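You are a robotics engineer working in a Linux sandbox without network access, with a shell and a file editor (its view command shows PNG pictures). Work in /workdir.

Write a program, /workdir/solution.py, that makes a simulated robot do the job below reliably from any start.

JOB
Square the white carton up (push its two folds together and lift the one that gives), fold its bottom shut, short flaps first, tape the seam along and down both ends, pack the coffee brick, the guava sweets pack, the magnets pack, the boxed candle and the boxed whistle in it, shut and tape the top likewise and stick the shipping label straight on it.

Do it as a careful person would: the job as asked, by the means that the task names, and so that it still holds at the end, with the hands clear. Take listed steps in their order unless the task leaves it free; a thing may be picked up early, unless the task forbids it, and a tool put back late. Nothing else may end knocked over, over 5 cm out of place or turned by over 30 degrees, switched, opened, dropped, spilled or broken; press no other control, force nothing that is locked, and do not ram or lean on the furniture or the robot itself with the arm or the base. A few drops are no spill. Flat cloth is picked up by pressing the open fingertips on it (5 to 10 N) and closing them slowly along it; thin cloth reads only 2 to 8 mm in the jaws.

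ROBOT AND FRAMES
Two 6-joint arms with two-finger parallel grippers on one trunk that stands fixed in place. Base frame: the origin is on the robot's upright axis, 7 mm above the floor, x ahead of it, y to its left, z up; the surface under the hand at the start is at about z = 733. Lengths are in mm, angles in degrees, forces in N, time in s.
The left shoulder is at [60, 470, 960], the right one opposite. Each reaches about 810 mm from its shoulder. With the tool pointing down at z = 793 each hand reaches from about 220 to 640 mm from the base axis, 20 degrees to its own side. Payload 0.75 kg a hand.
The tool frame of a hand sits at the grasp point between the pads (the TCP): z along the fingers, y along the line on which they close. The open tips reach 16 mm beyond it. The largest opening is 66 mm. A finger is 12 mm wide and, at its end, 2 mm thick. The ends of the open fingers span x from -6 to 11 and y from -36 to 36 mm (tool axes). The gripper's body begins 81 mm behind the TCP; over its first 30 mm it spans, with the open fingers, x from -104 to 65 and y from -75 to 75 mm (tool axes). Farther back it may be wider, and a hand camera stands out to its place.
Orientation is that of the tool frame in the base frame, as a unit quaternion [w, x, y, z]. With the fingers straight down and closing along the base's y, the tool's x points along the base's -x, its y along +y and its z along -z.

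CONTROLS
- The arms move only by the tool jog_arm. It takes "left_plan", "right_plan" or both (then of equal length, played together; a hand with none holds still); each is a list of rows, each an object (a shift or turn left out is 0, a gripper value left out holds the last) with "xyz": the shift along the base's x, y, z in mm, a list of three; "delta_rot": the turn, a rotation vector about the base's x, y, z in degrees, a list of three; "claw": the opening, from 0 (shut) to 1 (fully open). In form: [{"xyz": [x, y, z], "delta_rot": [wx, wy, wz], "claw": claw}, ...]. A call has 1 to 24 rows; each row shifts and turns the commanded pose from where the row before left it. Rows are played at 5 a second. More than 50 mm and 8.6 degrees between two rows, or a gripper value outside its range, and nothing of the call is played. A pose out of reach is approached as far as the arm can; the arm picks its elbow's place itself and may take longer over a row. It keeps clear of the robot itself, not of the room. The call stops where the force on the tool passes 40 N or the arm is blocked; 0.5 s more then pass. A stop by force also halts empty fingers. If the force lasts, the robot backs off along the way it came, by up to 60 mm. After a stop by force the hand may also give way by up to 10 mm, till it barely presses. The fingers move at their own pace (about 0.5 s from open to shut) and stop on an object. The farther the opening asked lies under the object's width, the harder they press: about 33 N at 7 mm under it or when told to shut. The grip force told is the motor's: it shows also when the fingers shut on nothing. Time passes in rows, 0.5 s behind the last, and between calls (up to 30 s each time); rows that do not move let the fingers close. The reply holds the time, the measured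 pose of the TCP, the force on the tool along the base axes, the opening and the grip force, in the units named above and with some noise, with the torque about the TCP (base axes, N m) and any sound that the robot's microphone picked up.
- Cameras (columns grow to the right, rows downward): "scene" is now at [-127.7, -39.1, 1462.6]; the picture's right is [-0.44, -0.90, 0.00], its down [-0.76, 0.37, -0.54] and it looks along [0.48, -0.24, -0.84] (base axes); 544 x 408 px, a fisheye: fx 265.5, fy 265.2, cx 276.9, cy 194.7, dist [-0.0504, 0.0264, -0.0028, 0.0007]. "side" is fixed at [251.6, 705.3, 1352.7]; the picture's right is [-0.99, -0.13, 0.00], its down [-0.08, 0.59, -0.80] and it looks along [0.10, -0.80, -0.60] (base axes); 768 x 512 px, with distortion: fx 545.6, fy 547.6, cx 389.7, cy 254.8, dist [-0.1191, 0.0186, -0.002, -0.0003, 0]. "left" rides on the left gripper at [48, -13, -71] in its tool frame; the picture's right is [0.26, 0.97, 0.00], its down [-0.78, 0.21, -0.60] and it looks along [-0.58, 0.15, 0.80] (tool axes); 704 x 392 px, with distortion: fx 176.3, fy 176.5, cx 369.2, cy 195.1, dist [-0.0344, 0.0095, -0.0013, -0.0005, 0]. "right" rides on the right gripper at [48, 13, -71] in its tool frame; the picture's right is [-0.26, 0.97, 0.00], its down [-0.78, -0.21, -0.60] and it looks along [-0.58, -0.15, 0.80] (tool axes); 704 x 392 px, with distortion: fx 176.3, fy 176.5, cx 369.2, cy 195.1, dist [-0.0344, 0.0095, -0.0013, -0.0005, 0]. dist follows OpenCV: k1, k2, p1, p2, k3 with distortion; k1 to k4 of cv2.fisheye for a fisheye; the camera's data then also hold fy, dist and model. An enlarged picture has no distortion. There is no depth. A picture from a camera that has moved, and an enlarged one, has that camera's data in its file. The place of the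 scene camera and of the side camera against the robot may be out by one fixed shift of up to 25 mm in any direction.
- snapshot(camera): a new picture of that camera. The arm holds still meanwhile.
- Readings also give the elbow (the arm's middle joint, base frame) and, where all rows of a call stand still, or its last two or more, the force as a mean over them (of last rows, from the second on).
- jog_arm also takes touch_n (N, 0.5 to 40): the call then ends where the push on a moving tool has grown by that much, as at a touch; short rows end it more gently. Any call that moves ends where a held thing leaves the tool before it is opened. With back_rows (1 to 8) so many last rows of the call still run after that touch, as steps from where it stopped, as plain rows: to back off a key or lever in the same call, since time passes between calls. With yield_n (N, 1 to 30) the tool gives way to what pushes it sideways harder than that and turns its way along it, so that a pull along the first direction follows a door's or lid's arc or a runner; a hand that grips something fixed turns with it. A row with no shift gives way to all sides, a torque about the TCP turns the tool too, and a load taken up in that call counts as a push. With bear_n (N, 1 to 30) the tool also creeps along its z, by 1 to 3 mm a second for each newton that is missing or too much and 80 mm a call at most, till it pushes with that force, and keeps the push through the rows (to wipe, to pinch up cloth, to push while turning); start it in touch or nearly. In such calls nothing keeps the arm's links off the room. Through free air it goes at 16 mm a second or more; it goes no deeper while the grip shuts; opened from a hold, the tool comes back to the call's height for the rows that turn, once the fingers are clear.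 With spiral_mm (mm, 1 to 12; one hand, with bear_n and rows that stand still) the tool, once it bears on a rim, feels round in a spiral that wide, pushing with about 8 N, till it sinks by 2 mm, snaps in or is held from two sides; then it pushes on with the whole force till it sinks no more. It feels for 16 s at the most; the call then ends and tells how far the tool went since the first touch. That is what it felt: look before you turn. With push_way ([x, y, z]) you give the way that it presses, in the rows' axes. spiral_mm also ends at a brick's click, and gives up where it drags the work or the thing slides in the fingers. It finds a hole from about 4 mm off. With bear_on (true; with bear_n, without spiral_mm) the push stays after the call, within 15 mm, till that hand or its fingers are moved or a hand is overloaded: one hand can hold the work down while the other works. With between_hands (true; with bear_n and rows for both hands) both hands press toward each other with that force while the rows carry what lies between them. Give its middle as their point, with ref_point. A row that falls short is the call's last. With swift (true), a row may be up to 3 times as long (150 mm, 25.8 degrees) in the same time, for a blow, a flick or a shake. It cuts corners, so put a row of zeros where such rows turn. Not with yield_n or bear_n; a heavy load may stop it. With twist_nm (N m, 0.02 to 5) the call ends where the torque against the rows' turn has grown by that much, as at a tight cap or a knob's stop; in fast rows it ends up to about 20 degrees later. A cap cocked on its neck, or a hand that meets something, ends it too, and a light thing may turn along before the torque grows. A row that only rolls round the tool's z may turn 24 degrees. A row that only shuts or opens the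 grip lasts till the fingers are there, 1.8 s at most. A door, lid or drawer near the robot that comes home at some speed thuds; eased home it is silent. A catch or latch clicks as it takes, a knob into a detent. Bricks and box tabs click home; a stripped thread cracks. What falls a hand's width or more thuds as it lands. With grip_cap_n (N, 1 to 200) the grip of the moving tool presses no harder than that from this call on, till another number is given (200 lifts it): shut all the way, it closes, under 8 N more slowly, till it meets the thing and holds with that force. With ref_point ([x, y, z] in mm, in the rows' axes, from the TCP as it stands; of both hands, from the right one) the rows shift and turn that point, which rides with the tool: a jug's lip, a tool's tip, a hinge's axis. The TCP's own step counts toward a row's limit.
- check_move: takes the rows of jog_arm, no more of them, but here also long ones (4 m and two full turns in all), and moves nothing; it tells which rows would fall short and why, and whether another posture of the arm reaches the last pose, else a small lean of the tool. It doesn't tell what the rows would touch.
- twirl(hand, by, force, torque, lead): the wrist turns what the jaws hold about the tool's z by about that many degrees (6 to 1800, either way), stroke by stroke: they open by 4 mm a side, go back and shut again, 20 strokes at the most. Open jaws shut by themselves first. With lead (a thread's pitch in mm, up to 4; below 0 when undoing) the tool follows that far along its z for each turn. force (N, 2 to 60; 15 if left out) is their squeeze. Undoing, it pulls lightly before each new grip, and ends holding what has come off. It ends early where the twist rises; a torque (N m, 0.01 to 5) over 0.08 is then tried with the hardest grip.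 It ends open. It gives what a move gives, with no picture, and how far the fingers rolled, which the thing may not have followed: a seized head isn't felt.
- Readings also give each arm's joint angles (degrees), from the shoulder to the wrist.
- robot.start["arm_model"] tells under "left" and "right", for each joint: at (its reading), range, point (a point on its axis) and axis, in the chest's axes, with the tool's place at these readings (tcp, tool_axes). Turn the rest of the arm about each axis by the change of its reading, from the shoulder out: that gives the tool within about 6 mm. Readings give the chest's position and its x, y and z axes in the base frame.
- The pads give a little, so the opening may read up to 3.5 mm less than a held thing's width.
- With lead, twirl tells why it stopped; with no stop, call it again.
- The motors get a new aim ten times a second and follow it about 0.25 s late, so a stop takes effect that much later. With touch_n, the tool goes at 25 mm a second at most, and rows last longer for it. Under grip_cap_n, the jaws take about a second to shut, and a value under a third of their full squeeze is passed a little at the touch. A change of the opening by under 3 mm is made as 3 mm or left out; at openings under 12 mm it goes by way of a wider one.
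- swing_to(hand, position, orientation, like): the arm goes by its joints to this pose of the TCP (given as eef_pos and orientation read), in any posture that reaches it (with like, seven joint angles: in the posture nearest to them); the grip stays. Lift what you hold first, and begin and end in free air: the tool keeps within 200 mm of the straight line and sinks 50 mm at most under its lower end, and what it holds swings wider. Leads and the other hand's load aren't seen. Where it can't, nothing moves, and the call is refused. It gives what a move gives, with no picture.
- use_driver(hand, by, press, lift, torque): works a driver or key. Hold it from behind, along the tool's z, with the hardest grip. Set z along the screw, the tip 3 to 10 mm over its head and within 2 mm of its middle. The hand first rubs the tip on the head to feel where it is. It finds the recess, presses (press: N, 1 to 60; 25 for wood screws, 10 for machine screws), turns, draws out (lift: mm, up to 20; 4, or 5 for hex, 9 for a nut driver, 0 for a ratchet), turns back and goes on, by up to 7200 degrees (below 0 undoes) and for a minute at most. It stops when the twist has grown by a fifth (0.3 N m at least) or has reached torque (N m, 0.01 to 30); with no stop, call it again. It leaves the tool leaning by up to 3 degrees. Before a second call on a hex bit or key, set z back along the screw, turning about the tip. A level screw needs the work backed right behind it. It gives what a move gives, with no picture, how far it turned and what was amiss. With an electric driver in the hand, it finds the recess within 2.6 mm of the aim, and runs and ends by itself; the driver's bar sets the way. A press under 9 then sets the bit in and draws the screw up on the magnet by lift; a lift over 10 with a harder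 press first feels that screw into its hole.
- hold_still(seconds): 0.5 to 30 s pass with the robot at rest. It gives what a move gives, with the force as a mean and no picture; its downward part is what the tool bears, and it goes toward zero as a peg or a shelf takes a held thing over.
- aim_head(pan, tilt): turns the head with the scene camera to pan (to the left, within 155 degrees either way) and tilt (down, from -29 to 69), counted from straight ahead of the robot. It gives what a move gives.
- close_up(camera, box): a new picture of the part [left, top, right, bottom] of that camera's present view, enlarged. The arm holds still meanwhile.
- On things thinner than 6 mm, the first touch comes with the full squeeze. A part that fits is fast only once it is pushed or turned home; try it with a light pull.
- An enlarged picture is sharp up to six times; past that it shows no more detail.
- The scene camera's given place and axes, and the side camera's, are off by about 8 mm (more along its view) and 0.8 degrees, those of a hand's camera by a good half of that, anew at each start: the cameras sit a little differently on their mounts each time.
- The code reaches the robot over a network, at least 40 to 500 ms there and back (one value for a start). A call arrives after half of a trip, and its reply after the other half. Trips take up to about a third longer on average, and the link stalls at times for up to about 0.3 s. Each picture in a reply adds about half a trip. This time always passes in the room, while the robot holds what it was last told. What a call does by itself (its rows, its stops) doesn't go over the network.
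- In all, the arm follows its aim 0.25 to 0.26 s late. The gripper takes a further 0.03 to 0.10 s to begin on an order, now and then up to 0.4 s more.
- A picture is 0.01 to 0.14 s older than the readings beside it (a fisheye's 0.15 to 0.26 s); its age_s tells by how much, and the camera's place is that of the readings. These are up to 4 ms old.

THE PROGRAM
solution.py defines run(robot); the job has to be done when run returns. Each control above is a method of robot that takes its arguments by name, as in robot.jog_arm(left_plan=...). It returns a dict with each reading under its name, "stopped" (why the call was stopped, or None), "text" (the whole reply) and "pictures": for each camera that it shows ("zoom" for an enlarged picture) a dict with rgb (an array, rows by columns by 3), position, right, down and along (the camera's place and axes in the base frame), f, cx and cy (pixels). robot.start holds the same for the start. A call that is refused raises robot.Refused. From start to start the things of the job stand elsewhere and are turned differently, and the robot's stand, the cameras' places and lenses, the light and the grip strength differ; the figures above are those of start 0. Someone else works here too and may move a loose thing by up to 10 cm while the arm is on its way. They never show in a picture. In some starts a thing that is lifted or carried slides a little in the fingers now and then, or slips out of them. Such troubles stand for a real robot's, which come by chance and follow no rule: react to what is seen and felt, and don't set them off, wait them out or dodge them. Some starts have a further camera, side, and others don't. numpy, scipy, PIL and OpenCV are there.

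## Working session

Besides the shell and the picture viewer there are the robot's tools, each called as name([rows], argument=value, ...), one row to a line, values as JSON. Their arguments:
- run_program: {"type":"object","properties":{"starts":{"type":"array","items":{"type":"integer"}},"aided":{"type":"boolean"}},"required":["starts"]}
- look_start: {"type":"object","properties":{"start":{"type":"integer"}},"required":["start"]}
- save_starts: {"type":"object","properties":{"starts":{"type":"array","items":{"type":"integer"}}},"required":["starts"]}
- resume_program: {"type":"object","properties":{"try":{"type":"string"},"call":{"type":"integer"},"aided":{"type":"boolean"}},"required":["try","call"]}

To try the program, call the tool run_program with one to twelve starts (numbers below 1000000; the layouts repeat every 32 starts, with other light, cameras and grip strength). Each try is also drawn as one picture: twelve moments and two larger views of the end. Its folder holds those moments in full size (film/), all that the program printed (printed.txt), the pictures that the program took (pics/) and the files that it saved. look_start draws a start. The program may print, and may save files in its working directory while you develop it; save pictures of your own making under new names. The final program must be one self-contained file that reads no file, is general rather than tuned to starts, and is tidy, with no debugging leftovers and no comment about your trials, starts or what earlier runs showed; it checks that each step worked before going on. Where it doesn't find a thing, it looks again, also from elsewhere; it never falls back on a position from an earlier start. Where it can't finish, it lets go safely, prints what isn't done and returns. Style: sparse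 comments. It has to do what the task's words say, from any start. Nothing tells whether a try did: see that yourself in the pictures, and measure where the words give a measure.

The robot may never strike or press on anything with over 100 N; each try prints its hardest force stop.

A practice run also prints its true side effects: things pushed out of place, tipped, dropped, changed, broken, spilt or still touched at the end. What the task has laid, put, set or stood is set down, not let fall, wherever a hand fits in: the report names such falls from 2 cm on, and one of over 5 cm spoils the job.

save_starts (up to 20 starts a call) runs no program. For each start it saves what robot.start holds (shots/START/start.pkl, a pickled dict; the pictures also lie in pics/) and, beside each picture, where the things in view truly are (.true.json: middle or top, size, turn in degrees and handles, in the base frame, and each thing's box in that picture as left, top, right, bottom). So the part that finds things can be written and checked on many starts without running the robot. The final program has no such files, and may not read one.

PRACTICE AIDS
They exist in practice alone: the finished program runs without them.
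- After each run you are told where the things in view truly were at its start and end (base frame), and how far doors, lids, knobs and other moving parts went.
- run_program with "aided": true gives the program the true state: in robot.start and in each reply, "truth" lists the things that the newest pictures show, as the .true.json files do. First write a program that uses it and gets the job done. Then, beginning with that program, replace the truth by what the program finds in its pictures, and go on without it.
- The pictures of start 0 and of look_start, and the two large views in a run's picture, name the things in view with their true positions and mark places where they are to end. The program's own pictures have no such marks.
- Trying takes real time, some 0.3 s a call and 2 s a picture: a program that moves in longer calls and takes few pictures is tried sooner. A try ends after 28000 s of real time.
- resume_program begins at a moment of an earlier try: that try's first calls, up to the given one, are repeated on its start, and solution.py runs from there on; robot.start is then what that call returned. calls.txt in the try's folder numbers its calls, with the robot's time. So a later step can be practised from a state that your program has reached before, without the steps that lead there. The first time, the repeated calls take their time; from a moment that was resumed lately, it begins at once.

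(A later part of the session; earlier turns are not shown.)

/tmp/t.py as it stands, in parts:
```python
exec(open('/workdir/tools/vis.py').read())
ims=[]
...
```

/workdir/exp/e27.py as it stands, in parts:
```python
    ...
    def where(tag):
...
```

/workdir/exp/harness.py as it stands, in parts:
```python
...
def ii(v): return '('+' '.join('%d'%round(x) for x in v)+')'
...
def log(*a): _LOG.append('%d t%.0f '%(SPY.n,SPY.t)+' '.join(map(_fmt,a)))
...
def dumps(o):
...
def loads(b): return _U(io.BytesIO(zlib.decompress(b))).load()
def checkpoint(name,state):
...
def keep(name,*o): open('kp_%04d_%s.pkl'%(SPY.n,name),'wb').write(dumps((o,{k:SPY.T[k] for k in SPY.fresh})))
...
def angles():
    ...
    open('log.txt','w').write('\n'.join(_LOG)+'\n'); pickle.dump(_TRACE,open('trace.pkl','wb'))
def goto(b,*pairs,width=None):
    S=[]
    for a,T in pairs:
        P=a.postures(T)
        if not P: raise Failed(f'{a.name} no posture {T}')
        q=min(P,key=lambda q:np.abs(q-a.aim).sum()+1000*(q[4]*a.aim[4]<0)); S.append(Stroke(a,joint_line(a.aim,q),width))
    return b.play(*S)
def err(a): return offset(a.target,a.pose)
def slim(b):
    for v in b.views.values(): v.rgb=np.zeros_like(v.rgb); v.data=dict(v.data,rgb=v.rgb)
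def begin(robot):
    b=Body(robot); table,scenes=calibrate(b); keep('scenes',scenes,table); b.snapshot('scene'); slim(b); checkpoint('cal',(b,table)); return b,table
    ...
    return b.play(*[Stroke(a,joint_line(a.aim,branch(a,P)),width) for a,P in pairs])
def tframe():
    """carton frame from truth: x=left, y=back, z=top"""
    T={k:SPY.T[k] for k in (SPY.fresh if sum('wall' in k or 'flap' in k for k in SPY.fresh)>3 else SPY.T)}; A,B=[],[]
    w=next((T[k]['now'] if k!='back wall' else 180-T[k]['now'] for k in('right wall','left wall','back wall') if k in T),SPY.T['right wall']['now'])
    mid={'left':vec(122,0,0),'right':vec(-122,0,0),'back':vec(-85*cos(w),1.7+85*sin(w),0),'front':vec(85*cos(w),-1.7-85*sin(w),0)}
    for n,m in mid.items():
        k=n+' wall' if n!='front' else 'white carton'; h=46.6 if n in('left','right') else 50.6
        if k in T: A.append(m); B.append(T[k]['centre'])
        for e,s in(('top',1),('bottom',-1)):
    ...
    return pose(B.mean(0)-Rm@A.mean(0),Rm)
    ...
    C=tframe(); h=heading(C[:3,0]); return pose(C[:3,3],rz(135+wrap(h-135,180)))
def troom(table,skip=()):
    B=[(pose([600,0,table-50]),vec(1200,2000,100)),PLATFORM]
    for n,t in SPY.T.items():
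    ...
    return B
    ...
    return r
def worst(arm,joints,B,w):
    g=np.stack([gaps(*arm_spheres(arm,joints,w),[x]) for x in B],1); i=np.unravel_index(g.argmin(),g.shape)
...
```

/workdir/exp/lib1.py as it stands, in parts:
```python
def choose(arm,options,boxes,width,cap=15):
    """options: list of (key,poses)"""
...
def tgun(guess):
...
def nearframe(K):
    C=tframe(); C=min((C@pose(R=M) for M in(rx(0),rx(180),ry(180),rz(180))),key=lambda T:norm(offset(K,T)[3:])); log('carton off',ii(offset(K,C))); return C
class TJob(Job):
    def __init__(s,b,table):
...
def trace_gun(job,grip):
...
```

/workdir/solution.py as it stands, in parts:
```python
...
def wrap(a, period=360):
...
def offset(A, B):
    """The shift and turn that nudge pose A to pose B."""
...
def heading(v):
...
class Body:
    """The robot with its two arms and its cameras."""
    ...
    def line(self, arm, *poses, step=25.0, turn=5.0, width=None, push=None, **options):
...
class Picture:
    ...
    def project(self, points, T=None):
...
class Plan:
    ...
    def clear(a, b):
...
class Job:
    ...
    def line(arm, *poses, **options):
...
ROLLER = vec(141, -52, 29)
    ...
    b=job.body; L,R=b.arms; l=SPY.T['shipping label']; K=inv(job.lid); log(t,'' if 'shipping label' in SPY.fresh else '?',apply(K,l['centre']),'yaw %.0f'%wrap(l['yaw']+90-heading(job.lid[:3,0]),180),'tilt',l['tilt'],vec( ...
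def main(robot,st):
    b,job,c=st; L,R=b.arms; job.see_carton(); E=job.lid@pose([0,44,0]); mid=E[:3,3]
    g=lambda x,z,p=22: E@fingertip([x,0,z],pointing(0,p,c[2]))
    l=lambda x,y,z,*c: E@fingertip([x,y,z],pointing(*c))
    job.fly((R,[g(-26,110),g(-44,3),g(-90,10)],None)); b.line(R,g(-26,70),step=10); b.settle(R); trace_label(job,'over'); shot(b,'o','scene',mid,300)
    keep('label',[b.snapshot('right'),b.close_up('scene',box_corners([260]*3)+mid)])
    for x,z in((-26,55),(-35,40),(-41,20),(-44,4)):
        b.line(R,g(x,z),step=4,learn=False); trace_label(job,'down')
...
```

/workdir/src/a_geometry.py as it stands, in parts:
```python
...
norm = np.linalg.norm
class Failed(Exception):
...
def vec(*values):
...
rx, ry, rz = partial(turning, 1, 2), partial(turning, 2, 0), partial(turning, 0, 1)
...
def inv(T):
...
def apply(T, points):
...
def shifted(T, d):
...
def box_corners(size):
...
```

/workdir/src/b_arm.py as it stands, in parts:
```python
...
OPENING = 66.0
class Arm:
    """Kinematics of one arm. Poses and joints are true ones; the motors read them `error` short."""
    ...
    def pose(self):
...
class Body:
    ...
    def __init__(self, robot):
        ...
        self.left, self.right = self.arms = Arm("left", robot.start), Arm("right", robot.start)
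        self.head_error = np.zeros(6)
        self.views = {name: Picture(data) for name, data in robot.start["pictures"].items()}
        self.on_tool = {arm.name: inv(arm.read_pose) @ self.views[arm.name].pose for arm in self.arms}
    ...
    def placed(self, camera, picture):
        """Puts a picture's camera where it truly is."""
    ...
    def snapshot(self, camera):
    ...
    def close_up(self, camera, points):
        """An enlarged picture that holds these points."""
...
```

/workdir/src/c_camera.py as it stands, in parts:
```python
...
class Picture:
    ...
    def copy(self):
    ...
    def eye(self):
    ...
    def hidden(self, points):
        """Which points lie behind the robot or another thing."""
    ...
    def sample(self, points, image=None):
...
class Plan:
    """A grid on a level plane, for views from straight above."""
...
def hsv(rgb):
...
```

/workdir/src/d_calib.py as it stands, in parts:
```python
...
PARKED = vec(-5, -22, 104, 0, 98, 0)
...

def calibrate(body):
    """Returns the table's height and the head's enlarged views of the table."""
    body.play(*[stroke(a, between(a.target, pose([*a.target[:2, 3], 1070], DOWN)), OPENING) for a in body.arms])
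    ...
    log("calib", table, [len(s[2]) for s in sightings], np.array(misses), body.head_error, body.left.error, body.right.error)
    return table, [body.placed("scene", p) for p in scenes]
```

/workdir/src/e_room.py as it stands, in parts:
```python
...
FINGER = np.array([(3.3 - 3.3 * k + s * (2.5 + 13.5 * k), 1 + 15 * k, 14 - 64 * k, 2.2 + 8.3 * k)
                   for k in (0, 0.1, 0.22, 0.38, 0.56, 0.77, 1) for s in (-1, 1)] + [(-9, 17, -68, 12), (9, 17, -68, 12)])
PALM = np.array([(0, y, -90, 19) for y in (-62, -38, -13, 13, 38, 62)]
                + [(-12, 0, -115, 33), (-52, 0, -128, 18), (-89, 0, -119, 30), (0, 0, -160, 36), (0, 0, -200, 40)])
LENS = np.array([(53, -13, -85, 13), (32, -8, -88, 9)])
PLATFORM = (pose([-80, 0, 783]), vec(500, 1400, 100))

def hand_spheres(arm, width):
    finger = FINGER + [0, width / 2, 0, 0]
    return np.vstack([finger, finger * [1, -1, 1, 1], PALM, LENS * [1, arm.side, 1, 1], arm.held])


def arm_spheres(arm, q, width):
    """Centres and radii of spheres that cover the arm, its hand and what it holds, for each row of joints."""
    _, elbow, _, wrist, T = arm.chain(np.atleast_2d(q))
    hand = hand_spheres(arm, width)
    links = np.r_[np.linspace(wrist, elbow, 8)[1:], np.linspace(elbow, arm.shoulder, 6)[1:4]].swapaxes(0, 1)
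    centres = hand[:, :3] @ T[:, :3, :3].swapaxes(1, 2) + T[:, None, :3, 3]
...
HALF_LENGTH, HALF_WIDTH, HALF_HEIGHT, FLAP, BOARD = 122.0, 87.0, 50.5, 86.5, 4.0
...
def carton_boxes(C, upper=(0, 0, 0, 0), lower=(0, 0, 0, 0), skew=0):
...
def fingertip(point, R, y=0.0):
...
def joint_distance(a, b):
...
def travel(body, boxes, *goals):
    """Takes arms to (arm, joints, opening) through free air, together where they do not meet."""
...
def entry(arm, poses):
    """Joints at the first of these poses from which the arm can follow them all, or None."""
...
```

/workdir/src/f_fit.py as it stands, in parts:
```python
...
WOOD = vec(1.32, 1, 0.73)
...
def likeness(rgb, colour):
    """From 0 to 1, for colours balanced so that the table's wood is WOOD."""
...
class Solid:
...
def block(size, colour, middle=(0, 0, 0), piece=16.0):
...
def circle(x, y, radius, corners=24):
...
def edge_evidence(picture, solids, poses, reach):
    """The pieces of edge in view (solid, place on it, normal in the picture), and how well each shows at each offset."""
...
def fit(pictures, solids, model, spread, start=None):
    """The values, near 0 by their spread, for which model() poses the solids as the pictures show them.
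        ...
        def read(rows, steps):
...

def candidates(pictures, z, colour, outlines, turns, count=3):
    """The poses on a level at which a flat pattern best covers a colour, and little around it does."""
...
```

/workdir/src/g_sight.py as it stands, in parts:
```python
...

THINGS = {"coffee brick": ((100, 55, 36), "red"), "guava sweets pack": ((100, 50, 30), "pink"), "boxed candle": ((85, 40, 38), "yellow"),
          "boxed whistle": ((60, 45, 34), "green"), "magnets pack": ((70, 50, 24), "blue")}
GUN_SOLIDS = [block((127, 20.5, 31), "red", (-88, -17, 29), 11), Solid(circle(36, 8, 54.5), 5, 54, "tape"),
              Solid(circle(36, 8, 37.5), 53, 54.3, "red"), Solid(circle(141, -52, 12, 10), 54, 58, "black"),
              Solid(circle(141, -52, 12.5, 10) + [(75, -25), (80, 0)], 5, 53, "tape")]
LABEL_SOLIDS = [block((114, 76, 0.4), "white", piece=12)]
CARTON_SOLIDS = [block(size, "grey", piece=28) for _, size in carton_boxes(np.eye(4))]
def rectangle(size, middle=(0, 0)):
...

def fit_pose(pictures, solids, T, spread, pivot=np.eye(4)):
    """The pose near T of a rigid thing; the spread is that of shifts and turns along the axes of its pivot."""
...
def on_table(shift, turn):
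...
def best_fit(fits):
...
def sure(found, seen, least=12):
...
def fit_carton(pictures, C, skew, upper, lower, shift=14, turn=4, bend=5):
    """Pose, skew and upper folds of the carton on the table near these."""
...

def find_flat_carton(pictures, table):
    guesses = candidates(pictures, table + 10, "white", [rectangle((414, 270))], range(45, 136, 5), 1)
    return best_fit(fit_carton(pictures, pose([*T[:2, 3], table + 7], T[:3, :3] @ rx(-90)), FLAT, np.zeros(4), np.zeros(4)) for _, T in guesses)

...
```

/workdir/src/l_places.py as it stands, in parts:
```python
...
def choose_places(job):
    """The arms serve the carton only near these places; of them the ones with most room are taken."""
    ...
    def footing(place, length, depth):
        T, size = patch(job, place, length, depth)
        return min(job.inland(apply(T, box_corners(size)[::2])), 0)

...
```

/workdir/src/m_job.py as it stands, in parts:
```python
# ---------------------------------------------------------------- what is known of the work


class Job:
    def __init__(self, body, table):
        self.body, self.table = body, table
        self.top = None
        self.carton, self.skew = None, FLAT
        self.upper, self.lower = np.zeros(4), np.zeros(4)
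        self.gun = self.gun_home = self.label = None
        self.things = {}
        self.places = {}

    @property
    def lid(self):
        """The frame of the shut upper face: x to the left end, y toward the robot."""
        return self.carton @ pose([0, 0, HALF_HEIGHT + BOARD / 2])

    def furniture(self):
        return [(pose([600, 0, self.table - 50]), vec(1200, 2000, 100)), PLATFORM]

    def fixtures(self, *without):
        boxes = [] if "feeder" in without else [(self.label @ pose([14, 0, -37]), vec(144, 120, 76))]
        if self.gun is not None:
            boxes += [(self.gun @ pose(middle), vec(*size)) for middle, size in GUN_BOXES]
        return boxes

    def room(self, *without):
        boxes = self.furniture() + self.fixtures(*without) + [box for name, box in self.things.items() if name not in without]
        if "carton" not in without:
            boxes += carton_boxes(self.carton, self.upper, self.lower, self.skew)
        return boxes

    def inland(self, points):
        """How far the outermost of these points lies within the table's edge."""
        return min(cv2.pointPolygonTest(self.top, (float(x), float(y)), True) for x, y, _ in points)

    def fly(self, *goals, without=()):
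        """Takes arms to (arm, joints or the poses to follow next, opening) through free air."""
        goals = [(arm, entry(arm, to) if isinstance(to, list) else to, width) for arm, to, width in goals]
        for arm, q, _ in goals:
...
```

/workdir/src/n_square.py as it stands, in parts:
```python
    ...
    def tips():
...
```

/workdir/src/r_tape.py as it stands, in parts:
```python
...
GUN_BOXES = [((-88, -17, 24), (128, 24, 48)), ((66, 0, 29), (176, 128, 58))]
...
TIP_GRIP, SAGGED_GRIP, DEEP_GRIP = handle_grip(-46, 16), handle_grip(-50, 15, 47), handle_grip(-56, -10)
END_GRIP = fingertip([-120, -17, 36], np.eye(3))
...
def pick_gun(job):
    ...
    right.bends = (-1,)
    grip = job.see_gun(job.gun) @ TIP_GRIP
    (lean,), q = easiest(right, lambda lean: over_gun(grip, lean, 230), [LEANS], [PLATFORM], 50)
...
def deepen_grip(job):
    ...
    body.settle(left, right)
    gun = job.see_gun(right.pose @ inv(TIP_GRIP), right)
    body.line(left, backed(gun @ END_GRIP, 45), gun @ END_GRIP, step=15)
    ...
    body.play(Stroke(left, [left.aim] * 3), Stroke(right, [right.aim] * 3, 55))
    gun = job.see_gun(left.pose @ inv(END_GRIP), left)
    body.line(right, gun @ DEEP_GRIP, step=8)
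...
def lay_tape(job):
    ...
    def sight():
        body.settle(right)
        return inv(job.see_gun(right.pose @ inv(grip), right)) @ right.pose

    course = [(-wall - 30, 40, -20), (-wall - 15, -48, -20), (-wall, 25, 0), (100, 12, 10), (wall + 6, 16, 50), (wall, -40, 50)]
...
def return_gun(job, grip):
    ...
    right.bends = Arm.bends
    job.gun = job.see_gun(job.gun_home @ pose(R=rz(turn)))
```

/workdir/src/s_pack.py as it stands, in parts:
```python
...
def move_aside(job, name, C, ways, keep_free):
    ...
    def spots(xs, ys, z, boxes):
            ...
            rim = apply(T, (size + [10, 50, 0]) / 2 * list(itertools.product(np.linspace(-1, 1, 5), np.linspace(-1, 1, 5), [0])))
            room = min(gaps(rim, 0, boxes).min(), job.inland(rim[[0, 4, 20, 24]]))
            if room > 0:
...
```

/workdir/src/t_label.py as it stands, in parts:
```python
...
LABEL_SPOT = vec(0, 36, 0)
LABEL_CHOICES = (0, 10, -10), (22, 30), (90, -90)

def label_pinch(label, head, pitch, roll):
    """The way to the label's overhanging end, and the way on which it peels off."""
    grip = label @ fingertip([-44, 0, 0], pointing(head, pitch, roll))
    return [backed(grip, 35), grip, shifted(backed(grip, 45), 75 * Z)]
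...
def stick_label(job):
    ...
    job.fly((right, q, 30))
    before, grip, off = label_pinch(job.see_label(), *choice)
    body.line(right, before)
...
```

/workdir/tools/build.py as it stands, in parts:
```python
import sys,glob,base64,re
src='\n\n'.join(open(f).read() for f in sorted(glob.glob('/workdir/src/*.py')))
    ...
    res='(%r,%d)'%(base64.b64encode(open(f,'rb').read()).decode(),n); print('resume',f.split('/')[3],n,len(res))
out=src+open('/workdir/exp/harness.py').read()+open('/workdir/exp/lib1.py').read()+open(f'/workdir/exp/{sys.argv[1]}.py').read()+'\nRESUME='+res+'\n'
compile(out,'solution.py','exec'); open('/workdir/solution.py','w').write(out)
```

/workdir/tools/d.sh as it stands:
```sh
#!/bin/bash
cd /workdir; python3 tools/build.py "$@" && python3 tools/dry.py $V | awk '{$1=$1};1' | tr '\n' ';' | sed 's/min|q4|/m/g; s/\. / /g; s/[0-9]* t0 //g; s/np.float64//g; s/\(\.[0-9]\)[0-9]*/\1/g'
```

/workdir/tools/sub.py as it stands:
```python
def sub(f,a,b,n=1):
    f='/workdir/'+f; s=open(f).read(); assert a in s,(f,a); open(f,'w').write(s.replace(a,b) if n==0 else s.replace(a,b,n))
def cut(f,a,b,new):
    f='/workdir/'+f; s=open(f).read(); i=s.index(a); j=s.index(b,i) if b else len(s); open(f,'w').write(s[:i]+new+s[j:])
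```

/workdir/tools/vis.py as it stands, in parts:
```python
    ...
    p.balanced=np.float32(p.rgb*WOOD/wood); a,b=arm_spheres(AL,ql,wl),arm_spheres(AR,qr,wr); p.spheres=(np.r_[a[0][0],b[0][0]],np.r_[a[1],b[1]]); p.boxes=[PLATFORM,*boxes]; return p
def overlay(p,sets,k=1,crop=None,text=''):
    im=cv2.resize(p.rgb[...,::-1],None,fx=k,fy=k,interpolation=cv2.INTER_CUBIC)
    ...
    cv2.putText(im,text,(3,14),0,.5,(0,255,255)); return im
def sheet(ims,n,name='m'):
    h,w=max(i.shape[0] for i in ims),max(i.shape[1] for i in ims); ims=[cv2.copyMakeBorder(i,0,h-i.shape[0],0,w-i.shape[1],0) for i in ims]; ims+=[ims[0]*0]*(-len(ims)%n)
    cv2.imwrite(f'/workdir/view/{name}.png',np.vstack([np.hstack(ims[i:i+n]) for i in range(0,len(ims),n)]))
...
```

View /workdir/view/m.png

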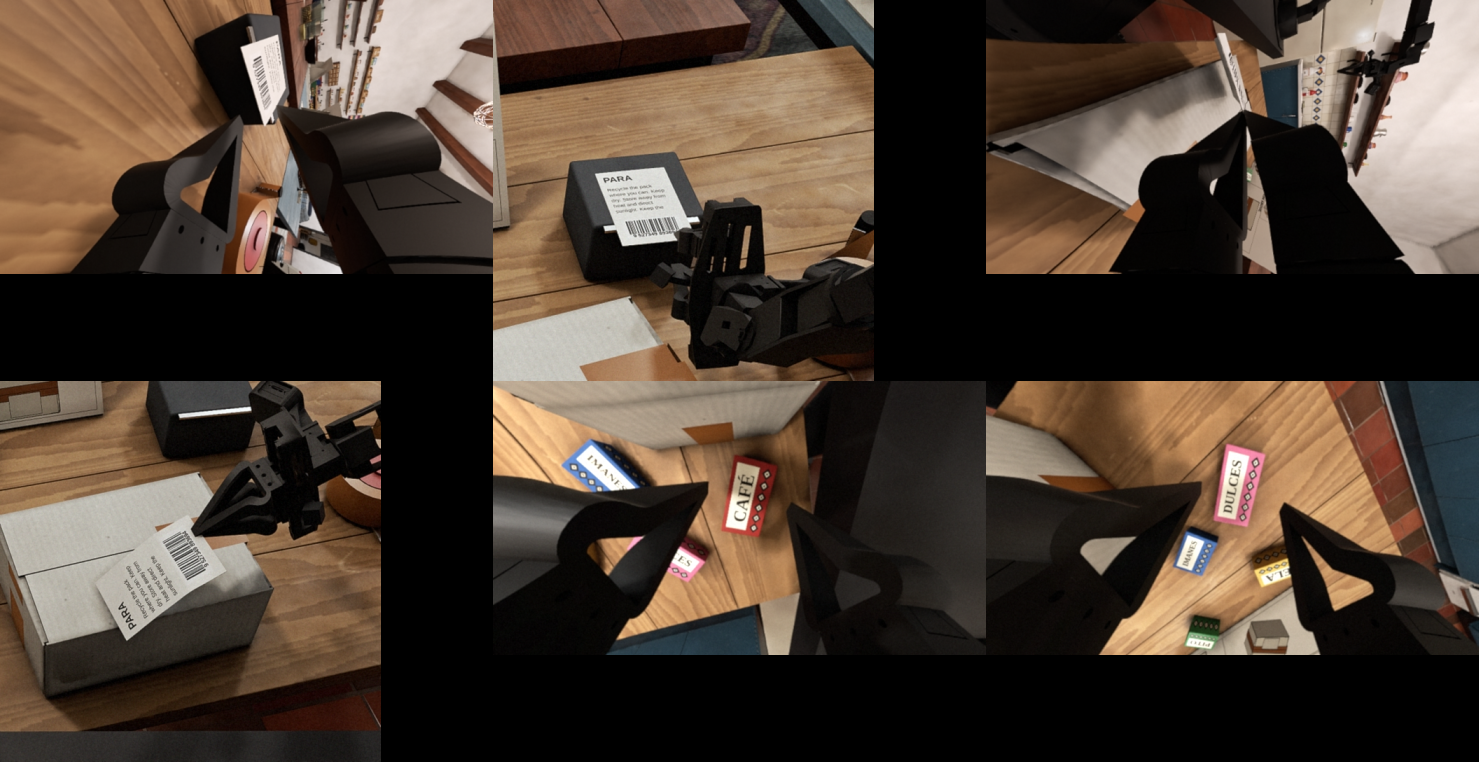

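```bash
cd /workdir && python3 - <<'E'
exec(open('/workdir/tools/sub.py').read())
cut('src/f_fit.py','def candidates(',None,'''def candidates(pictures, plan, colour, outlines, turns, count=1, allowed=True):
    """The poses on a plan at which a flat pattern best covers a colour, and little around it does."""
    half = int(max(norm(outline, axis=1).max() for outline in outlines) / plan.cell) + 6
    sights = [picture.sample(plan.points, np.dstack([likeness(picture.balanced, colour), np.ones(picture.rgb.shape[:2], np.float32)]))
              * ~picture.hidden(plan.points)[..., None] for picture in pictures]
    shown, seen = np.moveaxis(np.sum(sights, 0), 2, 0)
    signs, scores = np.float32((shown - 0.3 * seen) / np.maximum(seen, 1)), []
    for turn in turns:
        pattern = np.zeros((2 * half + 1,) * 2, np.float32)
        for outline in outlines:
            corners = np.int32(np.round(outline @ rz(turn)[:2, :2].T / plan.cell + half))
            cv2.fillConvexPoly(pattern, cv2.convexHull(corners[:, ::-1].copy()), 1)
        kernel = (1.7 * pattern - 0.7 * cv2.dilate(pattern, np.ones((9, 9)))) / pattern.sum()
        scores.append(cv2.filter2D(signs, -1, kernel, borderType=cv2.BORDER_CONSTANT))
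    score, best, found = np.where(allowed, np.max(scores, 0), -1), np.argmax(scores, 0), []
    for _ in range(count):
        cell = np.unravel_index(score.argmax(), score.shape)
        found.append(pose(plan.points[cell], rz(turns[best[cell]])))
        cv2.circle(score, cell[::-1], half // 2 + 4, -1, -1)
    return found
''')
cut('src/g_sight.py','\n\ndef find_flat_carton(',None,'')
sub('src/g_sight.py','THINGS = {','TABLE = vec(700, 1200)\nTHINGS = {')
open('/workdir/src/m_job.py','w').write('''# ---------------------------------------------------------------- what is known of the work


class Job:
    def __init__(self, body, table):
        self.body, self.table = body, table
        self.top = self.carton = self.gun = self.gun_home = self.label = None
        self.skew, self.upper, self.lower = FLAT, np.zeros(4), np.zeros(4)
        self.things, self.packed, self.places = {}, {}, {}

    @property
    def lid(self):
        """The frame of the shut upper face: x to the left end, y toward the robot."""
        return self.carton @ pose([0, 0, HALF_HEIGHT + BOARD / 2])

    def furniture(self):
        return [(pose([600, 0, self.table - 50]), vec(1200, 2000, 100)), PLATFORM]

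    def fixtures(self, *without):
        boxes = []
        if self.label is not None and "label" not in without:
            boxes.append((self.label @ pose([14, 0, -37]), vec(144, 120, 76)))
        if self.gun is not None and "tape gun" not in without:
            boxes += [(self.gun @ pose(middle), vec(*size)) for middle, size in GUN_BOXES]
        return boxes

    def room(self, *without):
        boxes = self.furniture() + self.fixtures(*without) + [box for name, box in self.things.items() if name not in without]
        if self.carton is not None and "carton" not in without:
            boxes += carton_boxes(self.carton, self.upper, self.lower, self.skew)
        return boxes

    def inland(self, points):
        """How far these points lie within the table's edge."""
        return (TABLE / 2 - np.abs(apply(inv(self.top), points)[..., :2])).min(-1)

    def fly(self, *goals, without=()):
        """Takes arms to (arm, joints or the poses to follow next, opening) through free air."""
        goals = [(arm, entry(arm, to) if isinstance(to, list) else to, width) for arm, to, width in goals]
        for arm, q, _ in goals:
            if q is None:
                raise Failed(f"the {arm.name} arm does not reach")
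        travel(self.body, self.room(*without), *goals)

    def park(self, *arms):
        away = [(arm, PARKED, OPENING) for arm in arms or self.body.arms if joint_distance(arm.aim, PARKED) > 10 and not len(arm.held)]
        if away:
            self.fly(*away)

    def look(self, camera, name=None, points=None):
        """A picture, enlarged around the points if they are far, with all that may hide the named thing in it."""
        body = self.body
        wide = points is None or camera != "scene" and norm(points.mean(0) - getattr(body, camera).pose[:3, 3]) < 180
        picture = body.snapshot(camera) if wide else body.close_up(camera, points)
        picture.balanced = np.float32(picture.rgb * body.balance[camera])
        centres, radii = zip(*[arm_spheres(arm, arm.q, arm.width, bare=True) for arm in body.arms])
        picture.spheres, picture.boxes = (np.hstack(centres)[0], np.hstack(radii)), self.room(name)[1:]
        return picture

    def likely(self, height, colour, outlines, turns, pictures):
        plan = Plan(self.table + height, cell=4.0)
        return candidates(pictures, plan, colour, outlines, turns, 3, self.inland(plan.points) > 0)

    def seek(self, name, span, refine, expected, guesses=None, hands=()):
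        """What refine(pictures, pose) finds at the expected pose, or else at one of the guesses for the whole table."""
        def closely(poses, cameras):
            for T in poses:
                *state, found, seen = refine([self.look(camera, name, apply(T, span)) for camera in cameras], T)
                if sure(found, seen):
                    return state

        state = expected is not None and closely([expected], ["scene"] + [arm.name for arm in hands])
        for cameras in ["scene"], ["scene", "left", "right"]:
            if guesses and not state:
                self.park()
                state = closely(guesses([self.look(camera, name) for camera in cameras]), cameras)
        if not state:
            raise Failed(f"the {name} is not to be seen")
        return state

    def see_carton(self, *hands, anywhere=False, bend=6):
        def refine(pictures, C):
            return fit_carton(pictures, C, self.skew, self.upper, self.lower, bend=bend)

        def guesses(pictures):
            if self.skew > 75:
                return [T @ pose(R=rx(-90)) for T in self.likely(7, "white", [rectangle((414, 270))], range(45, 136, 5), pictures)]
            shifts = itertools.product(range(-120, 121, 40), range(-120, 121, 40), [0])
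            return best_fit(refine(pictures, shifted(self.carton, d)) for d in shifts)[:1]

        span = np.vstack([apply(T, box_corners(size + 50)) for T, size in carton_boxes(np.eye(4), self.upper, self.lower, self.skew)])
        self.carton, self.skew, self.upper = self.seek("carton", span, refine, self.carton, anywhere and guesses, hands)
        return self.carton

    def see_gun(self, *hands, anywhere=False):
        def guesses(pictures):
            red = [rectangle((128, 28), (-88, -17)), np.array(circle(36, 8, 37))]
            return [shifted(T, -48 * Z) for T in self.likely(48, "red", red, range(0, 360, 10), pictures)]

        refine = partial(fit_pose, solids=GUN_SOLIDS, spread=on_table(12, 6))
        self.gun, = self.seek("tape gun", GUN_SPAN, refine, self.gun, anywhere and guesses, hands)
        return self.gun

    def see_label(self, *hands, anywhere=False):
        def guesses(pictures):
            rim = [rectangle((150, 26), (0, y)) for y in (-54, 54)]
            return [T @ pose([-20, 0, 25]) for T in self.likely(50, "black", rim, range(-60, 61, 10), pictures)]

        refine = partial(fit_pose, solids=LABEL_SOLIDS, spread=on_table(14, 10))
        self.label, = self.seek("label", box_corners([220, 190, 0]), refine, self.label, anywhere and guesses, hands)
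        return self.label

    def see_thing(self, name, *hands, anywhere=False):
        size, colour = vec(*THINGS[name][0]), THINGS[name][1]
        place, known = self.things.get(name, (None, size))

        def refine(pictures, T):
            lies = itertools.product((size, size[[0, 2, 1]]), (0, -35, 35, 90)) if anywhere else [(known, 0)]
            return best_fit((size, *fit_pose(pictures, self.resting(T @ pose(R=rz(turn)), size), [block(size, colour, piece=12)],
                                             on_table(10, 14))) for size, turn in lies)

        guesses = partial(self.likely, size[2] / 2, colour, [rectangle(size + 14)], range(0, 180, 15))
        self.things[name] = tuple(self.seek(name, box_corners([180, 180, 40]), refine, place, anywhere and guesses, hands)[::-1])
        return self.things[name]

    def resting(self, T, size):
        """This pose at the height at which a thing lies there, on the table or on the flat carton."""
        raised = self.skew > 75 and np.all(np.abs(apply(inv(self.carton), T[:3, 3]))[::2] < [207, 135])
        return pose([*T[:2, 3], self.table + 11 * raised + size[2] / 2], T[:3, :3])

    def see_held(self, name, arm, grip):
        """The grip that the hand truly has on a thing."""
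        size = self.things[name][1]
        refine = partial(fit_pose, solids=[block(size, THINGS[name][1], piece=12)], spread=(7, 1.5, 6, 1.5, 10, 1.5), pivot=grip)
        T, = self.seek(name, box_corners(size + 70), refine, arm.pose @ inv(grip), hands=[arm])
        return inv(T) @ arm.pose

    def see_held_gun(self, arm, grip, sags=(0,)):
        def refine(pictures, T):
            pivot = grip @ pose([3.5, 0, 6.6])
            return best_fit(fit_pose(pictures, T @ pivot @ pose(R=ry(-sag)) @ inv(pivot), GUN_SOLIDS, (6, 6, 6, 3, 6, 4), pivot)
                            for sag in sags)

        T, = self.seek("tape gun", GUN_SPAN, refine, arm.pose @ inv(grip))
        return inv(T) @ arm.pose

    def see_held_label(self, grip):
        """The grip on the label as it will be once that lies flat."""
        pinch, right = pose(LABEL_PINCH), self.body.right

        def refine(pictures, hanging):
            def model(x, droop=LABEL_DROOP):
                return [right.pose @ inv(grip) @ pinch @ pose(x[:3], rz(x[3]) @ ry(droop + x[4]) @ rx(x[5])) @ inv(pinch)]
            x, found, seen = fit(pictures, LABEL_SOLIDS, model, (5, 10, 2, 8, 8, 2))
            return model(x * [1, 1, 0, 1, 0, 0], 0)[0], found, seen

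        T, = self.seek("label", box_corners([170, 150, 70]) - 35 * Z, refine, right.pose @ inv(grip), hands=[right])
        return inv(T) @ right.pose

    def survey(self):
        wide = Plan(self.table, (0, -1000), (1100, 800), 8.0)
        self.top, = candidates([self.look("scene")], wide, "wood", [rectangle(TABLE)], range(-30, 31))
        self.see_carton(anywhere=True)
        self.see_label(anywhere=True)
        self.gun_home = self.see_gun(anywhere=True)
        for name in THINGS:
            self.see_thing(name, anywhere=True)
''')
sub('src/g_sight.py','def fit_pose(pictures, solids, T, spread,','def fit_pose(pictures, T, solids, spread,')
sub('src/g_sight.py','LABEL_SOLIDS =','GUN_SPAN = box_corners([370, 170, 90]) + 29 * Z\nLABEL_SOLIDS =')
sub('src/e_room.py','''def hand_spheres(arm, width):
    finger = FINGER + [0, width / 2, 0, 0]
    return np.vstack([finger, finger * [1, -1, 1, 1], PALM, LENS * [1, arm.side, 1, 1], arm.held])


def arm_spheres(arm, q, width):''','''def arm_spheres(arm, q, width, bare=False):''')
sub('src/e_room.py','''    hand = hand_spheres(arm, width)
''','''    finger = FINGER + [0, width / 2, 0, 0]
    hand = np.vstack([finger, finger * [1, -1, 1, 1], PALM, LENS * [1, arm.side, 1, 1], Arm.held if bare else arm.held])
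''')
sub('src/l_places.py','min(job.inland(apply(T, box_corners(size)[::2])), 0)','min(job.inland(apply(T, box_corners(size))).min(), 0)')
sub('src/s_pack.py','job.inland(rim[[0, 4, 20, 24]])','job.inland(rim).min()')
sub('src/t_label.py','"feeder"','"label"',0)
sub('src/t_label.py','LABEL_CHOICES =','LABEL_PINCH = vec(-44, 0, 0)\nLABEL_DROOP = 37\nLABEL_CHOICES =')
sub('src/t_label.py','fingertip([-44, 0, 0],','fingertip(LABEL_PINCH,')
sub('src/t_label.py','job.see_label()','job.see_label(right)')
sub('src/d_calib.py','''def calibrate(body):
    """Returns the table's height and the head's enlarged views of the table."""''','''def white_balance(pictures):
    colours = np.concatenate([p.rgb.reshape(-1, 1, 3) for p in pictures])
    h, s, v = hsv(colours)
    return WOOD / np.median(colours[(h >= 10) & (h <= 20) & (s > 70) & (s < 170) & (v > 60)], 0)


def calibrate(body):
    """Finds the errors of the arms and the cameras, and returns the table's height."""''')
sub('src/d_calib.py','''    return table, [body.placed("scene", p) for p in scenes]''','''    keep("calib", body, scenes, plan.z, sightings, tips)
    body.balance = {"scene": white_balance(scenes), **{a.name: white_balance(pictures[a]) for a in body.arms}}
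    return table''')
sub('src/b_arm.py','''        self.head_error = np.zeros(6)
''','''        self.head_error, self.balance = np.zeros(6), {}
''')
# gun
sub('src/r_tape.py','job.see_gun(job.gun) @ TIP_GRIP','job.see_gun() @ TIP_GRIP')
sub('src/r_tape.py','job.see_gun(right.pose @ inv(TIP_GRIP), right)','right.pose @ inv(job.see_held_gun(right, TIP_GRIP, (0, 20, 40)))')
sub('src/r_tape.py','job.see_gun(left.pose @ inv(END_GRIP), left)','left.pose @ inv(job.see_held_gun(left, END_GRIP))')
sub('src/r_tape.py','inv(job.see_gun(right.pose @ inv(grip), right)) @ right.pose','job.see_held_gun(right, grip)')
sub('src/r_tape.py','    job.see_gun(right.pose @ inv(grip), right)\n','',0)
sub('src/r_tape.py','    job.gun = job.see_gun(job.gun_home @ pose(R=rz(turn)))','    job.gun = job.gun_home\n    job.see_gun()')
E
sed -n 1,4p exp/lib1.py | cut -c1-200; grep -n "^def \|^[A-Z]* *=" exp/lib1.py | cut -c1-80; grep -n hand_spheres -r src exp tools | head; cat tools/truth.py tools/last.sh tools/multi.sh; ls runs/082*/ runs/082*/film | head -50 | tr '\n' ' '
```

```text
def choose(arm,options,boxes,width,cap=15):
    """options: list of (key,poses)"""
    best=None
    for i,(key,P) in enumerate(options):
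1:def choose(arm,options,boxes,width,cap=15):
12:def square(b,table):
58:def flaps(b,table):
86:NAMES={'coffee brick':'coffee brick','guava sweets pack':'guava sweets pack',
87:def tgun(guess):
93:def tfolds(K):
101:def nearframe(K):
125:def trace_gun(job,grip):
128:def trace_thing(job,n,place,arm):
130:def trace_flaps(job,t):
132:def trace_label(job,t):
import json,glob,pickle
def truth(s):
    T={}
    for f in glob.glob(f'/workdir/shots/{s}/pics/*.true.json'):
        for t in json.load(open(f))['things']: T[t['name']]=t
    return T
def start(s): return pickle.load(open(f'/workdir/shots/{s}/start.pkl','rb'))
#!/bin/bash
# usage: last.sh [cols] [w] [rundir-prefix]
d=$(ls -d /workdir/runs/${3:-*} | tail -1); echo $d; cut -c1-260 $d/log.txt
rm -f /workdir/view/m.png; ls $d/v_*.jpg >/dev/null 2>&1 && python3 /workdir/tools/mont.py ${1:-4} ${2:-450} $d/v_*.jpg
#!/bin/bash
# usage: multi.sh n [cols] [w] [grep]
D=$(ls -d /workdir/runs/* | tail -$1)
for d in $D; do echo "== $d"; grep -E "${4:-.}" $d/log.txt | cut -c1-${W:-200}; done
rm -f /workdir/view/m.png; F=$(for d in $D; do ls $d/v_*${P}*.jpg 2>/dev/null; done); [ -n "$F" ] && python3 /workdir/tools/mont.py ${2:-4} ${3:-450} $F
runs/082_start22/: calls.txt ck_laid_500.pkl film film.png kp_0487_carton.pkl kp_0494_label.pkl kp_0514_carton.pkl log.txt pics printed.txt solution.py trace.pkl v_0492_o.jpg v_0499_d.jpg v_0506_d.jpg v_0508_d.jpg v_0511_d.jpg v_0513_d.jpg  runs/082_start22/film: 00_1077s.png 01_1077s.png 02_1077s.png 03_1134s.png 04_1134s.png 05_1134s.png 06_1134s.png 07_1134s.png 08_1134s.png 09_1168s.png 10_1168s.png 11_1168s.png 
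```

```bash
cd /workdir && mkdir -p old && cp -r exp old/exp1 && rm exp/e[0-9]*.py exp/lib0.py && mv tools/an*.py tools/t.py tools/t2.py old/ && python3 - <<'E'
exec(open('/workdir/tools/sub.py').read())
cut('exp/lib1.py','def choose(','def tgun(','')
cut('exp/lib1.py','class TJob','def trace_gun(','''def overlay(p,sets,k=1,text=''):
    im=cv2.resize(p.rgb[...,::-1],None,fx=k,fy=k,interpolation=cv2.INTER_CUBIC)
    for solids,poses in sets:
        e=edge_evidence(p,solids,poses,2)
        if e:
            P=np.array(poses)[e[0]]; uv=p.project((P[:,:3,:3]@e[1][...,None])[...,0]+P[:,:3,3])
            for u,n,v in zip(uv,e[2],e[3][:,1:4].max(1)):
                t=n[::-1]*[1,-1]*2.5; cv2.line(im,tuple(np.int32(((u-t+.5)*k-.5)*16)),tuple(np.int32(((u+t+.5)*k-.5)*16)),(0,255,0) if v>.55 else (255,0,255),1,cv2.LINE_AA,4)
    cv2.putText(im,text,(3,34),0,.55,(0,255,255)); return im
_FITS={}; _fit=fit; _sure=sure; _LOOKS=[]; _RATIO=[]; _OV=[]
def fit(pictures,solids,model,*a,**k):
    x,f,n=_fit(pictures,solids,model,*a,**k); _FITS[f,n]=(pictures,solids,model(x)); return x,f,n
def sure(f,n,*a,**k):
    r=_sure(f,n,*a,**k); _RATIO.append('%d/%d%s'%(f,n,'' if r else '!'))
    if (f,n) in _FITS:
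        P,S,T=_FITS[f,n]; _OV.extend(overlay(p,[(S,T)],text=_RATIO[-1]) for p in P)
    _FITS.clear(); return r
def fresh(n): return SPY.T[n] if n in SPY.fresh else None
def d2(T,t,add=0,per=180): return '(%.0f %.0f %.0f; %.1f)'%(*(T[:3,3]-t['centre']),wrap(heading(T[:3,0])-t['yaw']-add,per)) if t else '?'
def versus(s,m,a,r):
    if m=='see_carton':
        K=nearframe(s.carton); d=offset(K,s.carton); return 'at',ii([*s.carton[:2,3],heading(s.carton[:3,0])]),'err',ii(d[[0,1,2,5]]),'skew %.0f'%s.skew,ii(s.upper),angles().split(' at')[0]
    if m=='see_gun': return d2(r@pose(29*Z),fresh('red tape gun'),0,360),
    if m=='see_label': return d2(r,fresh('shipping label'),90,360),
    if m=='see_thing': return a[0][:9],d2(r[0],fresh(a[0])),ii(r[1][1:])
    if m=='see_held': return a[0][:9],d2(a[1].pose@inv(r),fresh(a[0])),'slid',ii(offset(a[2],r))
    if m=='see_held_gun':
        G=a[0].pose@inv(r); return 'roller err',ii(apply(G,ROLLER)-apply(tgun(G),ROLLER)),'slid',ii(offset(a[1],r)),a[0].width
    if m=='see_held_label': return 'slid',ii(offset(a[0],r)),fresh('shipping label')
    return r,
class TJob(Job):
    def look(s,*a,**k):
        p=Job.look(s,*a,**k); q=Picture(dict(p.data,rgb=p.rgb)); q.pose,q.spheres,q.boxes=p.pose,p.spheres,p.boxes; _LOOKS.append((a[0],q)); return p
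def _wrap(m):
    def f(s,*a,**k):
        slim(s.body); before=dumps((s,m,a,k)); _LOOKS.clear(); _RATIO.clear(); _OV.clear(); r=None
        try:
            r=getattr(Job,m)(s,*a,**k); return r
        finally:
            try: v=versus(s,m,a,r) if r is not None else ('FAILED',)
            except Exception as e: v=(repr(e),)
            log(m,*_RATIO,*v)
            if _LOOKS: keep(m,before,list(_LOOKS))
            for i,im in enumerate(_OV): cv2.imwrite('o_%04d_%d.jpg'%(SPY.n,i),im)
    setattr(TJob,m,f)
for _m in dir(Job):
    if _m.startswith('see_'): _wrap(_m)
def trace_square(job,F,end,tips):
    L,R=job.body.arms; log('sq',end,angles().split(' B')[0],'tips',*[t[1:] for t in tips],'d %.0f'%norm(tips[0]-tips[1]),'F',ii(L.force),ii(R.force))
''')
sub('exp/lib1.py',"; log('carton off',ii(offset(K,C))); return C","; return C")
cut('exp/harness.py','def begin(','def tframe(','')
cut('exp/harness.py','def goto(','def err(','')
cut('exp/harness.py','def troom(','def worst(','')
cut('tools/vis.py','def overlay','def sheet','')
cut('tools/vis.py','def d2',None,'''def again(pat,ims=None):
    """repeats the kept see_* calls with the present code"""
    global SPY
    class S: n=t=0
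    for f in sorted(glob.glob('/workdir/runs/'+pat)):
        SPY=S(); (before,looks),SPY.T=loads(open(f,'rb').read()); SPY.fresh=set(SPY.T); SPY.T.setdefault('right wall',{'now':90}); job,m,a,k=loads(before); _RATIO.clear(); _OV.clear()
        def look(c,*_,**__):
            if not looks: raise Failed('no more pictures')
            c,p=looks.pop(0); p.balanced=np.float32(p.rgb*job.body.balance[c]); return p
        job.look=look; job.park=lambda *a:None
        try: v=versus(job,m,a,getattr(Job,m)(job,*a,**k))
        except Failed as e: v=(e,)
        print(f[14:-4].replace('/kp_',' ').replace('start',''),*_RATIO,*v)
        if ims is not None: ims+=_OV
''')
sub('tools/vis.py',"def sheet(ims,n,name='m'):\n","def sheet(ims,n,name='m',k=1):\n    ims=[cv2.resize(i,None,fx=k,fy=k,interpolation=cv2.INTER_AREA) for i in ims]\n")
open('/workdir/exp/full.py','w').write('''def main(robot,st):
    if st is None:
        b=Body(robot); job=TJob(b,calibrate(b)); job.survey(); choose_places(job); log('plan',job.places); k=0; checkpoint('survey',(b,job,0))
    else: b,job,k=st
    for k in range(k,STOP):
        STEPS[k][1](job); checkpoint(STEPS[k][0],(b,job,k+1))
''')
sub('tools/build.py',"'\\nRESUME='","'\\nSTOP=%s\\nRESUME='%os.environ.get('STOP',10)")
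sub('tools/build.py',"import sys,","import os,sys,")
E
STOP=0 python3 tools/build.py full; python3 -m pyflakes solution.py 2>/dev/null | head
```

```text
(no output)
```

run_program(starts=[2,6], aided=true)

```text
start 2: the program ran to its end; ended at 79 s after 66 calls; force stops 0; side effects: none; picture: runs/083_start2/film.png
truly, at the start (base frame, mm): coffee brick middle [320.0, 244.0, 757.0], turned -21.0 degrees; white carton inside top [235.0, -103.0, 828.0], turned -112.0 degrees; guava sweets pack middle [379.0, 80.0, 754.0], turned -33.0 degrees; magnets pack middle [524.0, 134.0, 751.0], turned 147.0 degrees; boxed candle middle [441.0, -182.0, 758.0], turned -140.0 degrees; boxed whistle middle [497.0, 45.0, 756.0], turned -53.0 degrees; shipping label middle [466.0, -402.0, 814.0], turned -108.0 degrees; white carton front top flap middle [364.0, -154.0, 741.0], turned to 0.0 degrees (shut 90.0, open 0.0); white carton left top flap middle [373.0, -120.0, 748.0], turned to 0.0 degrees (shut 90.0, open 0.0); white carton back top flap middle [301.0, -312.0, 751.0], turned to 0.0 degrees (shut 90.0, open 0.0); white carton left wall middle [289.0, -86.0, 748.0], turned to 2.0 degrees (shut 90.0, open 0.0); white carton back wall middle [214.0, -277.0, 751.0], turned to 178.0 degrees (shut 90.0, open 0.0); white carton left bottom flap middle [206.0, -53.0, 748.0], turned to 0.0 degrees (shut 90.0, open 0.0); label feeder middle [490.0, -409.0, 777.0], turned -108.0 degrees; white carton front bottom flap middle [189.0, -84.0, 741.0], turned to 0.0 degrees (shut 90.0, open 0.0); white carton back bottom flap middle [126.0, -242.0, 751.0], turned to 0.0 degrees (shut 90.0, open 0.0)
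truly, at the end (base frame, mm): white carton middle [276.0, -119.0, 741.0], turned -112.0 degrees; coffee brick middle [320.0, 244.0, 757.0], turned -21.0 degrees; white carton inside top [235.0, -103.0, 828.0], turned -112.0 degrees; guava sweets pack middle [379.0, 80.0, 754.0], turned -33.0 degrees; magnets pack middle [524.0, 134.0, 751.0], turned 147.0 degrees; boxed candle middle [441.0, -182.0, 758.0], turned -140.0 degrees; boxed whistle middle [497.0, 45.0, 756.0], turned -53.0 degrees; shipping label middle [466.0, -402.0, 814.0], turned -108.0 degrees; red tape gun middle [313.0, -579.0, 768.0], turned 10.0 degrees; label feeder middle [490.0, -409.0, 777.0], turned -108.0 degrees; white carton right top flap middle [284.0, -343.0, 744.0], turned to -0.0 degrees (shut 90.0, open 0.0); white carton back top flap middle [301.0, -312.0, 751.0], turned to 0.0 degrees (shut 90.0, open 0.0); white carton back wall middle [214.0, -277.0, 751.0], turned to 178.0 degrees (shut 90.0, open 0.0)
truly, parts that move: white carton front top flap turns from 90 (shut) to 0 (open) degrees: 0 at the start, 0 to 0 on the way, 0 at the end; white carton left top flap turns from 90 (shut) to 0 (open) degrees: 0 at the start, 0 to 0 on the way, 0 at the end; white carton back top flap turns from 90 (shut) to 0 (open) degrees: 0 at the start, 0 to 0 on the way, 0 at the end; white carton left wall turns from 90 (shut) to 0 (open) degrees: 2 at the start, 2 to 2 on the way, 2 at the end; white carton back wall turns from 90 (shut) to 0 (open) degrees: 178 at the start, 178 to 178 on the way, 178 at the end; white carton left bottom flap turns from 90 (shut) to 0 (open) degrees: 0 at the start, 0 to 0 on the way, 0 at the end; white carton front bottom flap turns from 90 (shut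) to 0 (open) degrees: 0 at the start, 0 to 0 on the way, 0 at the end; white carton back bottom flap turns from 90 (shut) to 0 (open) degrees: 0 at the start, 0 to 0 on the way, 0 at the end
<run_path>.Failed: the guava sweets pack is not to be seen

start 6: the program ran to its end; ended at 96 s after 65 calls; force stops 0; side effects: none; picture: runs/083_start6/film.png
truly, at the start (base frame, mm): white carton middle [367.0, -22.0, 741.0], turned -102.0 degrees; coffee brick middle [280.0, 219.0, 757.0], turned -96.0 degrees; white carton inside top [324.0, -12.0, 828.0], turned -102.0 degrees; guava sweets pack middle [403.0, 204.0, 754.0], turned -138.0 degrees; magnets pack middle [595.0, -43.0, 751.0], turned 10.0 degrees; boxed candle middle [577.0, 147.0, 758.0], turned 48.0 degrees; boxed whistle middle [560.0, -132.0, 756.0], turned -111.0 degrees; shipping label middle [513.0, -284.0, 815.0], turned -119.0 degrees; white carton left wall middle [375.0, 12.0, 748.0], turned to 2.0 degrees (shut 90.0, open 0.0); white carton left bottom flap middle [287.0, 32.0, 748.0], turned to 0.0 degrees (shut 90.0, open 0.0); white carton left top flap middle [463.0, -7.0, 748.0], turned to 0.0 degrees (shut 90.0, open 0.0); red tape gun middle [415.0, -503.0, 768.0], turned -12.0 degrees; white carton front bottom flap middle [276.0, -2.0, 741.0], turned to 0.0 degrees (shut 90.0, open 0.0); white carton front top flap middle [459.0, -42.0, 741.0], turned to 0.0 degrees (shut 90.0, open 0.0)
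truly, at the end (base frame, mm): white carton middle [367.0, -22.0, 741.0], turned -102.0 degrees; coffee brick middle [280.0, 219.0, 757.0], turned -96.0 degrees; white carton inside top [324.0, -12.0, 828.0], turned -102.0 degrees; guava sweets pack middle [403.0, 204.0, 754.0], turned -138.0 degrees; magnets pack middle [595.0, -43.0, 751.0], turned 10.0 degrees; boxed candle middle [577.0, 147.0, 758.0], turned 48.0 degrees; boxed whistle middle [560.0, -132.0, 756.0], turned -111.0 degrees; shipping label middle [513.0, -284.0, 815.0], turned -119.0 degrees; red tape gun middle [415.0, -503.0, 768.0], turned -12.0 degrees; label feeder middle [536.0, -297.0, 777.0], turned -119.0 degrees; white carton right wall middle [323.0, -222.0, 744.0], turned to 2.0 degrees (shut 90.0, open 0.0)
truly, parts that move: white carton left wall turns from 90 (shut) to 0 (open) degrees: 2 at the start, 2 to 2 on the way, 2 at the end; white carton left bottom flap turns from 90 (shut) to 0 (open) degrees: 0 at the start, 0 to 0 on the way, 0 at the end; white carton left top flap turns from 90 (shut) to 0 (open) degrees: 0 at the start, 0 to 0 on the way, 0 at the end; white carton front bottom flap turns from 90 (shut) to 0 (open) degrees: 0 at the start, 0 to 0 on the way, 0 at the end; white carton front top flap turns from 90 (shut) to 0 (open) degrees: 0 at the start, 0 to 0 on the way, 0 at the end; white carton right wall turns from 90 (shut) to 0 (open) degrees: 2 at the start, 2 to 2 on the way, 2 at the end; white carton right top flap turns from 90 (shut) to 0 (open) degrees: -0 at the start, -0 to -0 on the way, -0 at the end; white carton back top flap turns from 90 (shut) to 0 (open) degrees: 0 at the start, 0 to 0 on the way, 0 at the end
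```

```bash
cd /workdir && tools/multi.sh 2
```

```text
== /workdir/runs/083_start2
33 t67 calib 738.82 [213, 150, 160, 101, 298, 220, 307, 104, 293, 72, 288, 237] [0.8 0.4 0.5 1.9 0.5 0.4 0.5 0.4 0.3 0.6 0.4 0.6 0.9 1.9] [ 4.7  5.7 -2.6  0.2  0.8  0. ] [-0.3 -0.1  0.2 -0.6  0.3 -0.7
36 t67 see_carton 41/47 KeyError('right wall')
38 t67 see_label 66/68 (5 3 1; 0.9)
48 t67 see_gun 37/153! 36/65! 37/132! 297/326 (7 1 -0; 1.1)
50 t67 see_thing 51/51 coffee br (1 3 -0; 1.1) (55 36)
66 t67 see_thing 0/0! 0/0! 1/1! 16/27! 0/0! 0/0! FAILED
66 t67 
 line 2199, in main|b=Body(robot); job=TJob(b,calibrate(b)); job.survey(); choose_places(job); log('plan',job.places); k=0; checkp|
 line 1260, in survey|self.see_thing(name, anywhere=True)|
 line 2176, in f|r=getattr(Job,m)(s,*a,**k); return r|
 line 1216, in see_thing|self.things[name] = tuple(self.seek(name, box_corners([180, 180, 40]), refine, place, anywhere and guesses, ha|
 line 1171, in seek|raise Failed(f"the {name} is not to be seen")|<run_path>.Failed: the guava sweets pack is not to be seen
66 t67 END real 98
== /workdir/runs/083_start6
32 t71 calib 740.07 [258, 199, 223, 191, 316, 209, 246, 55, 247, 83, 407, 249] [0.3 0.3 0.4 0.6 0.4 0.4 0.3 1.  0.4 0.7 0.5 0.4 0.6 1.4] [  0.3 -16.5 -11.6  -0.1   0.8   0.4] [-1.  -0.3  0.2  3.5 -0.7
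35 t71 see_carton 85/99 at (349 -111 77) err (0 -6 0 0) skew 88 (0 0 0 0) W2? B[0? 0? 0? 0?] T[0? 0? 0? 0?]
37 t71 see_label 68/68 (-2 -3 0; -0.6)
40 t71 see_gun 44/162! 149/164 (-1 -2 1; -0.4)
42 t71 see_thing 51/51 coffee br (2 -2 1; -0.8) (55 36)
58 t71 see_thing 10/11! 0/0! 0/0! 0/0! 18/33! 16/21 guava swe (199 -539 1; 60.4) (50 30)
60 t71 see_thing 23/27 boxed can (-295 69 1; 34.8) (40 38)
62 t71 see_thing 13/14 boxed whi (-271 368 1; 13.8) (45 34)
64 t71 see_thing 39/39 magnets p (-1 -3 1; -0.6) (50 24)
64 t71 plan {'squaring': (378, 20, 74), 'work': (315, -150, 106.57142857142857), 'packing': (335, 15.0, 97)}
65 t96 CHECKPOINT survey real 109
65 t96 END real 109
```

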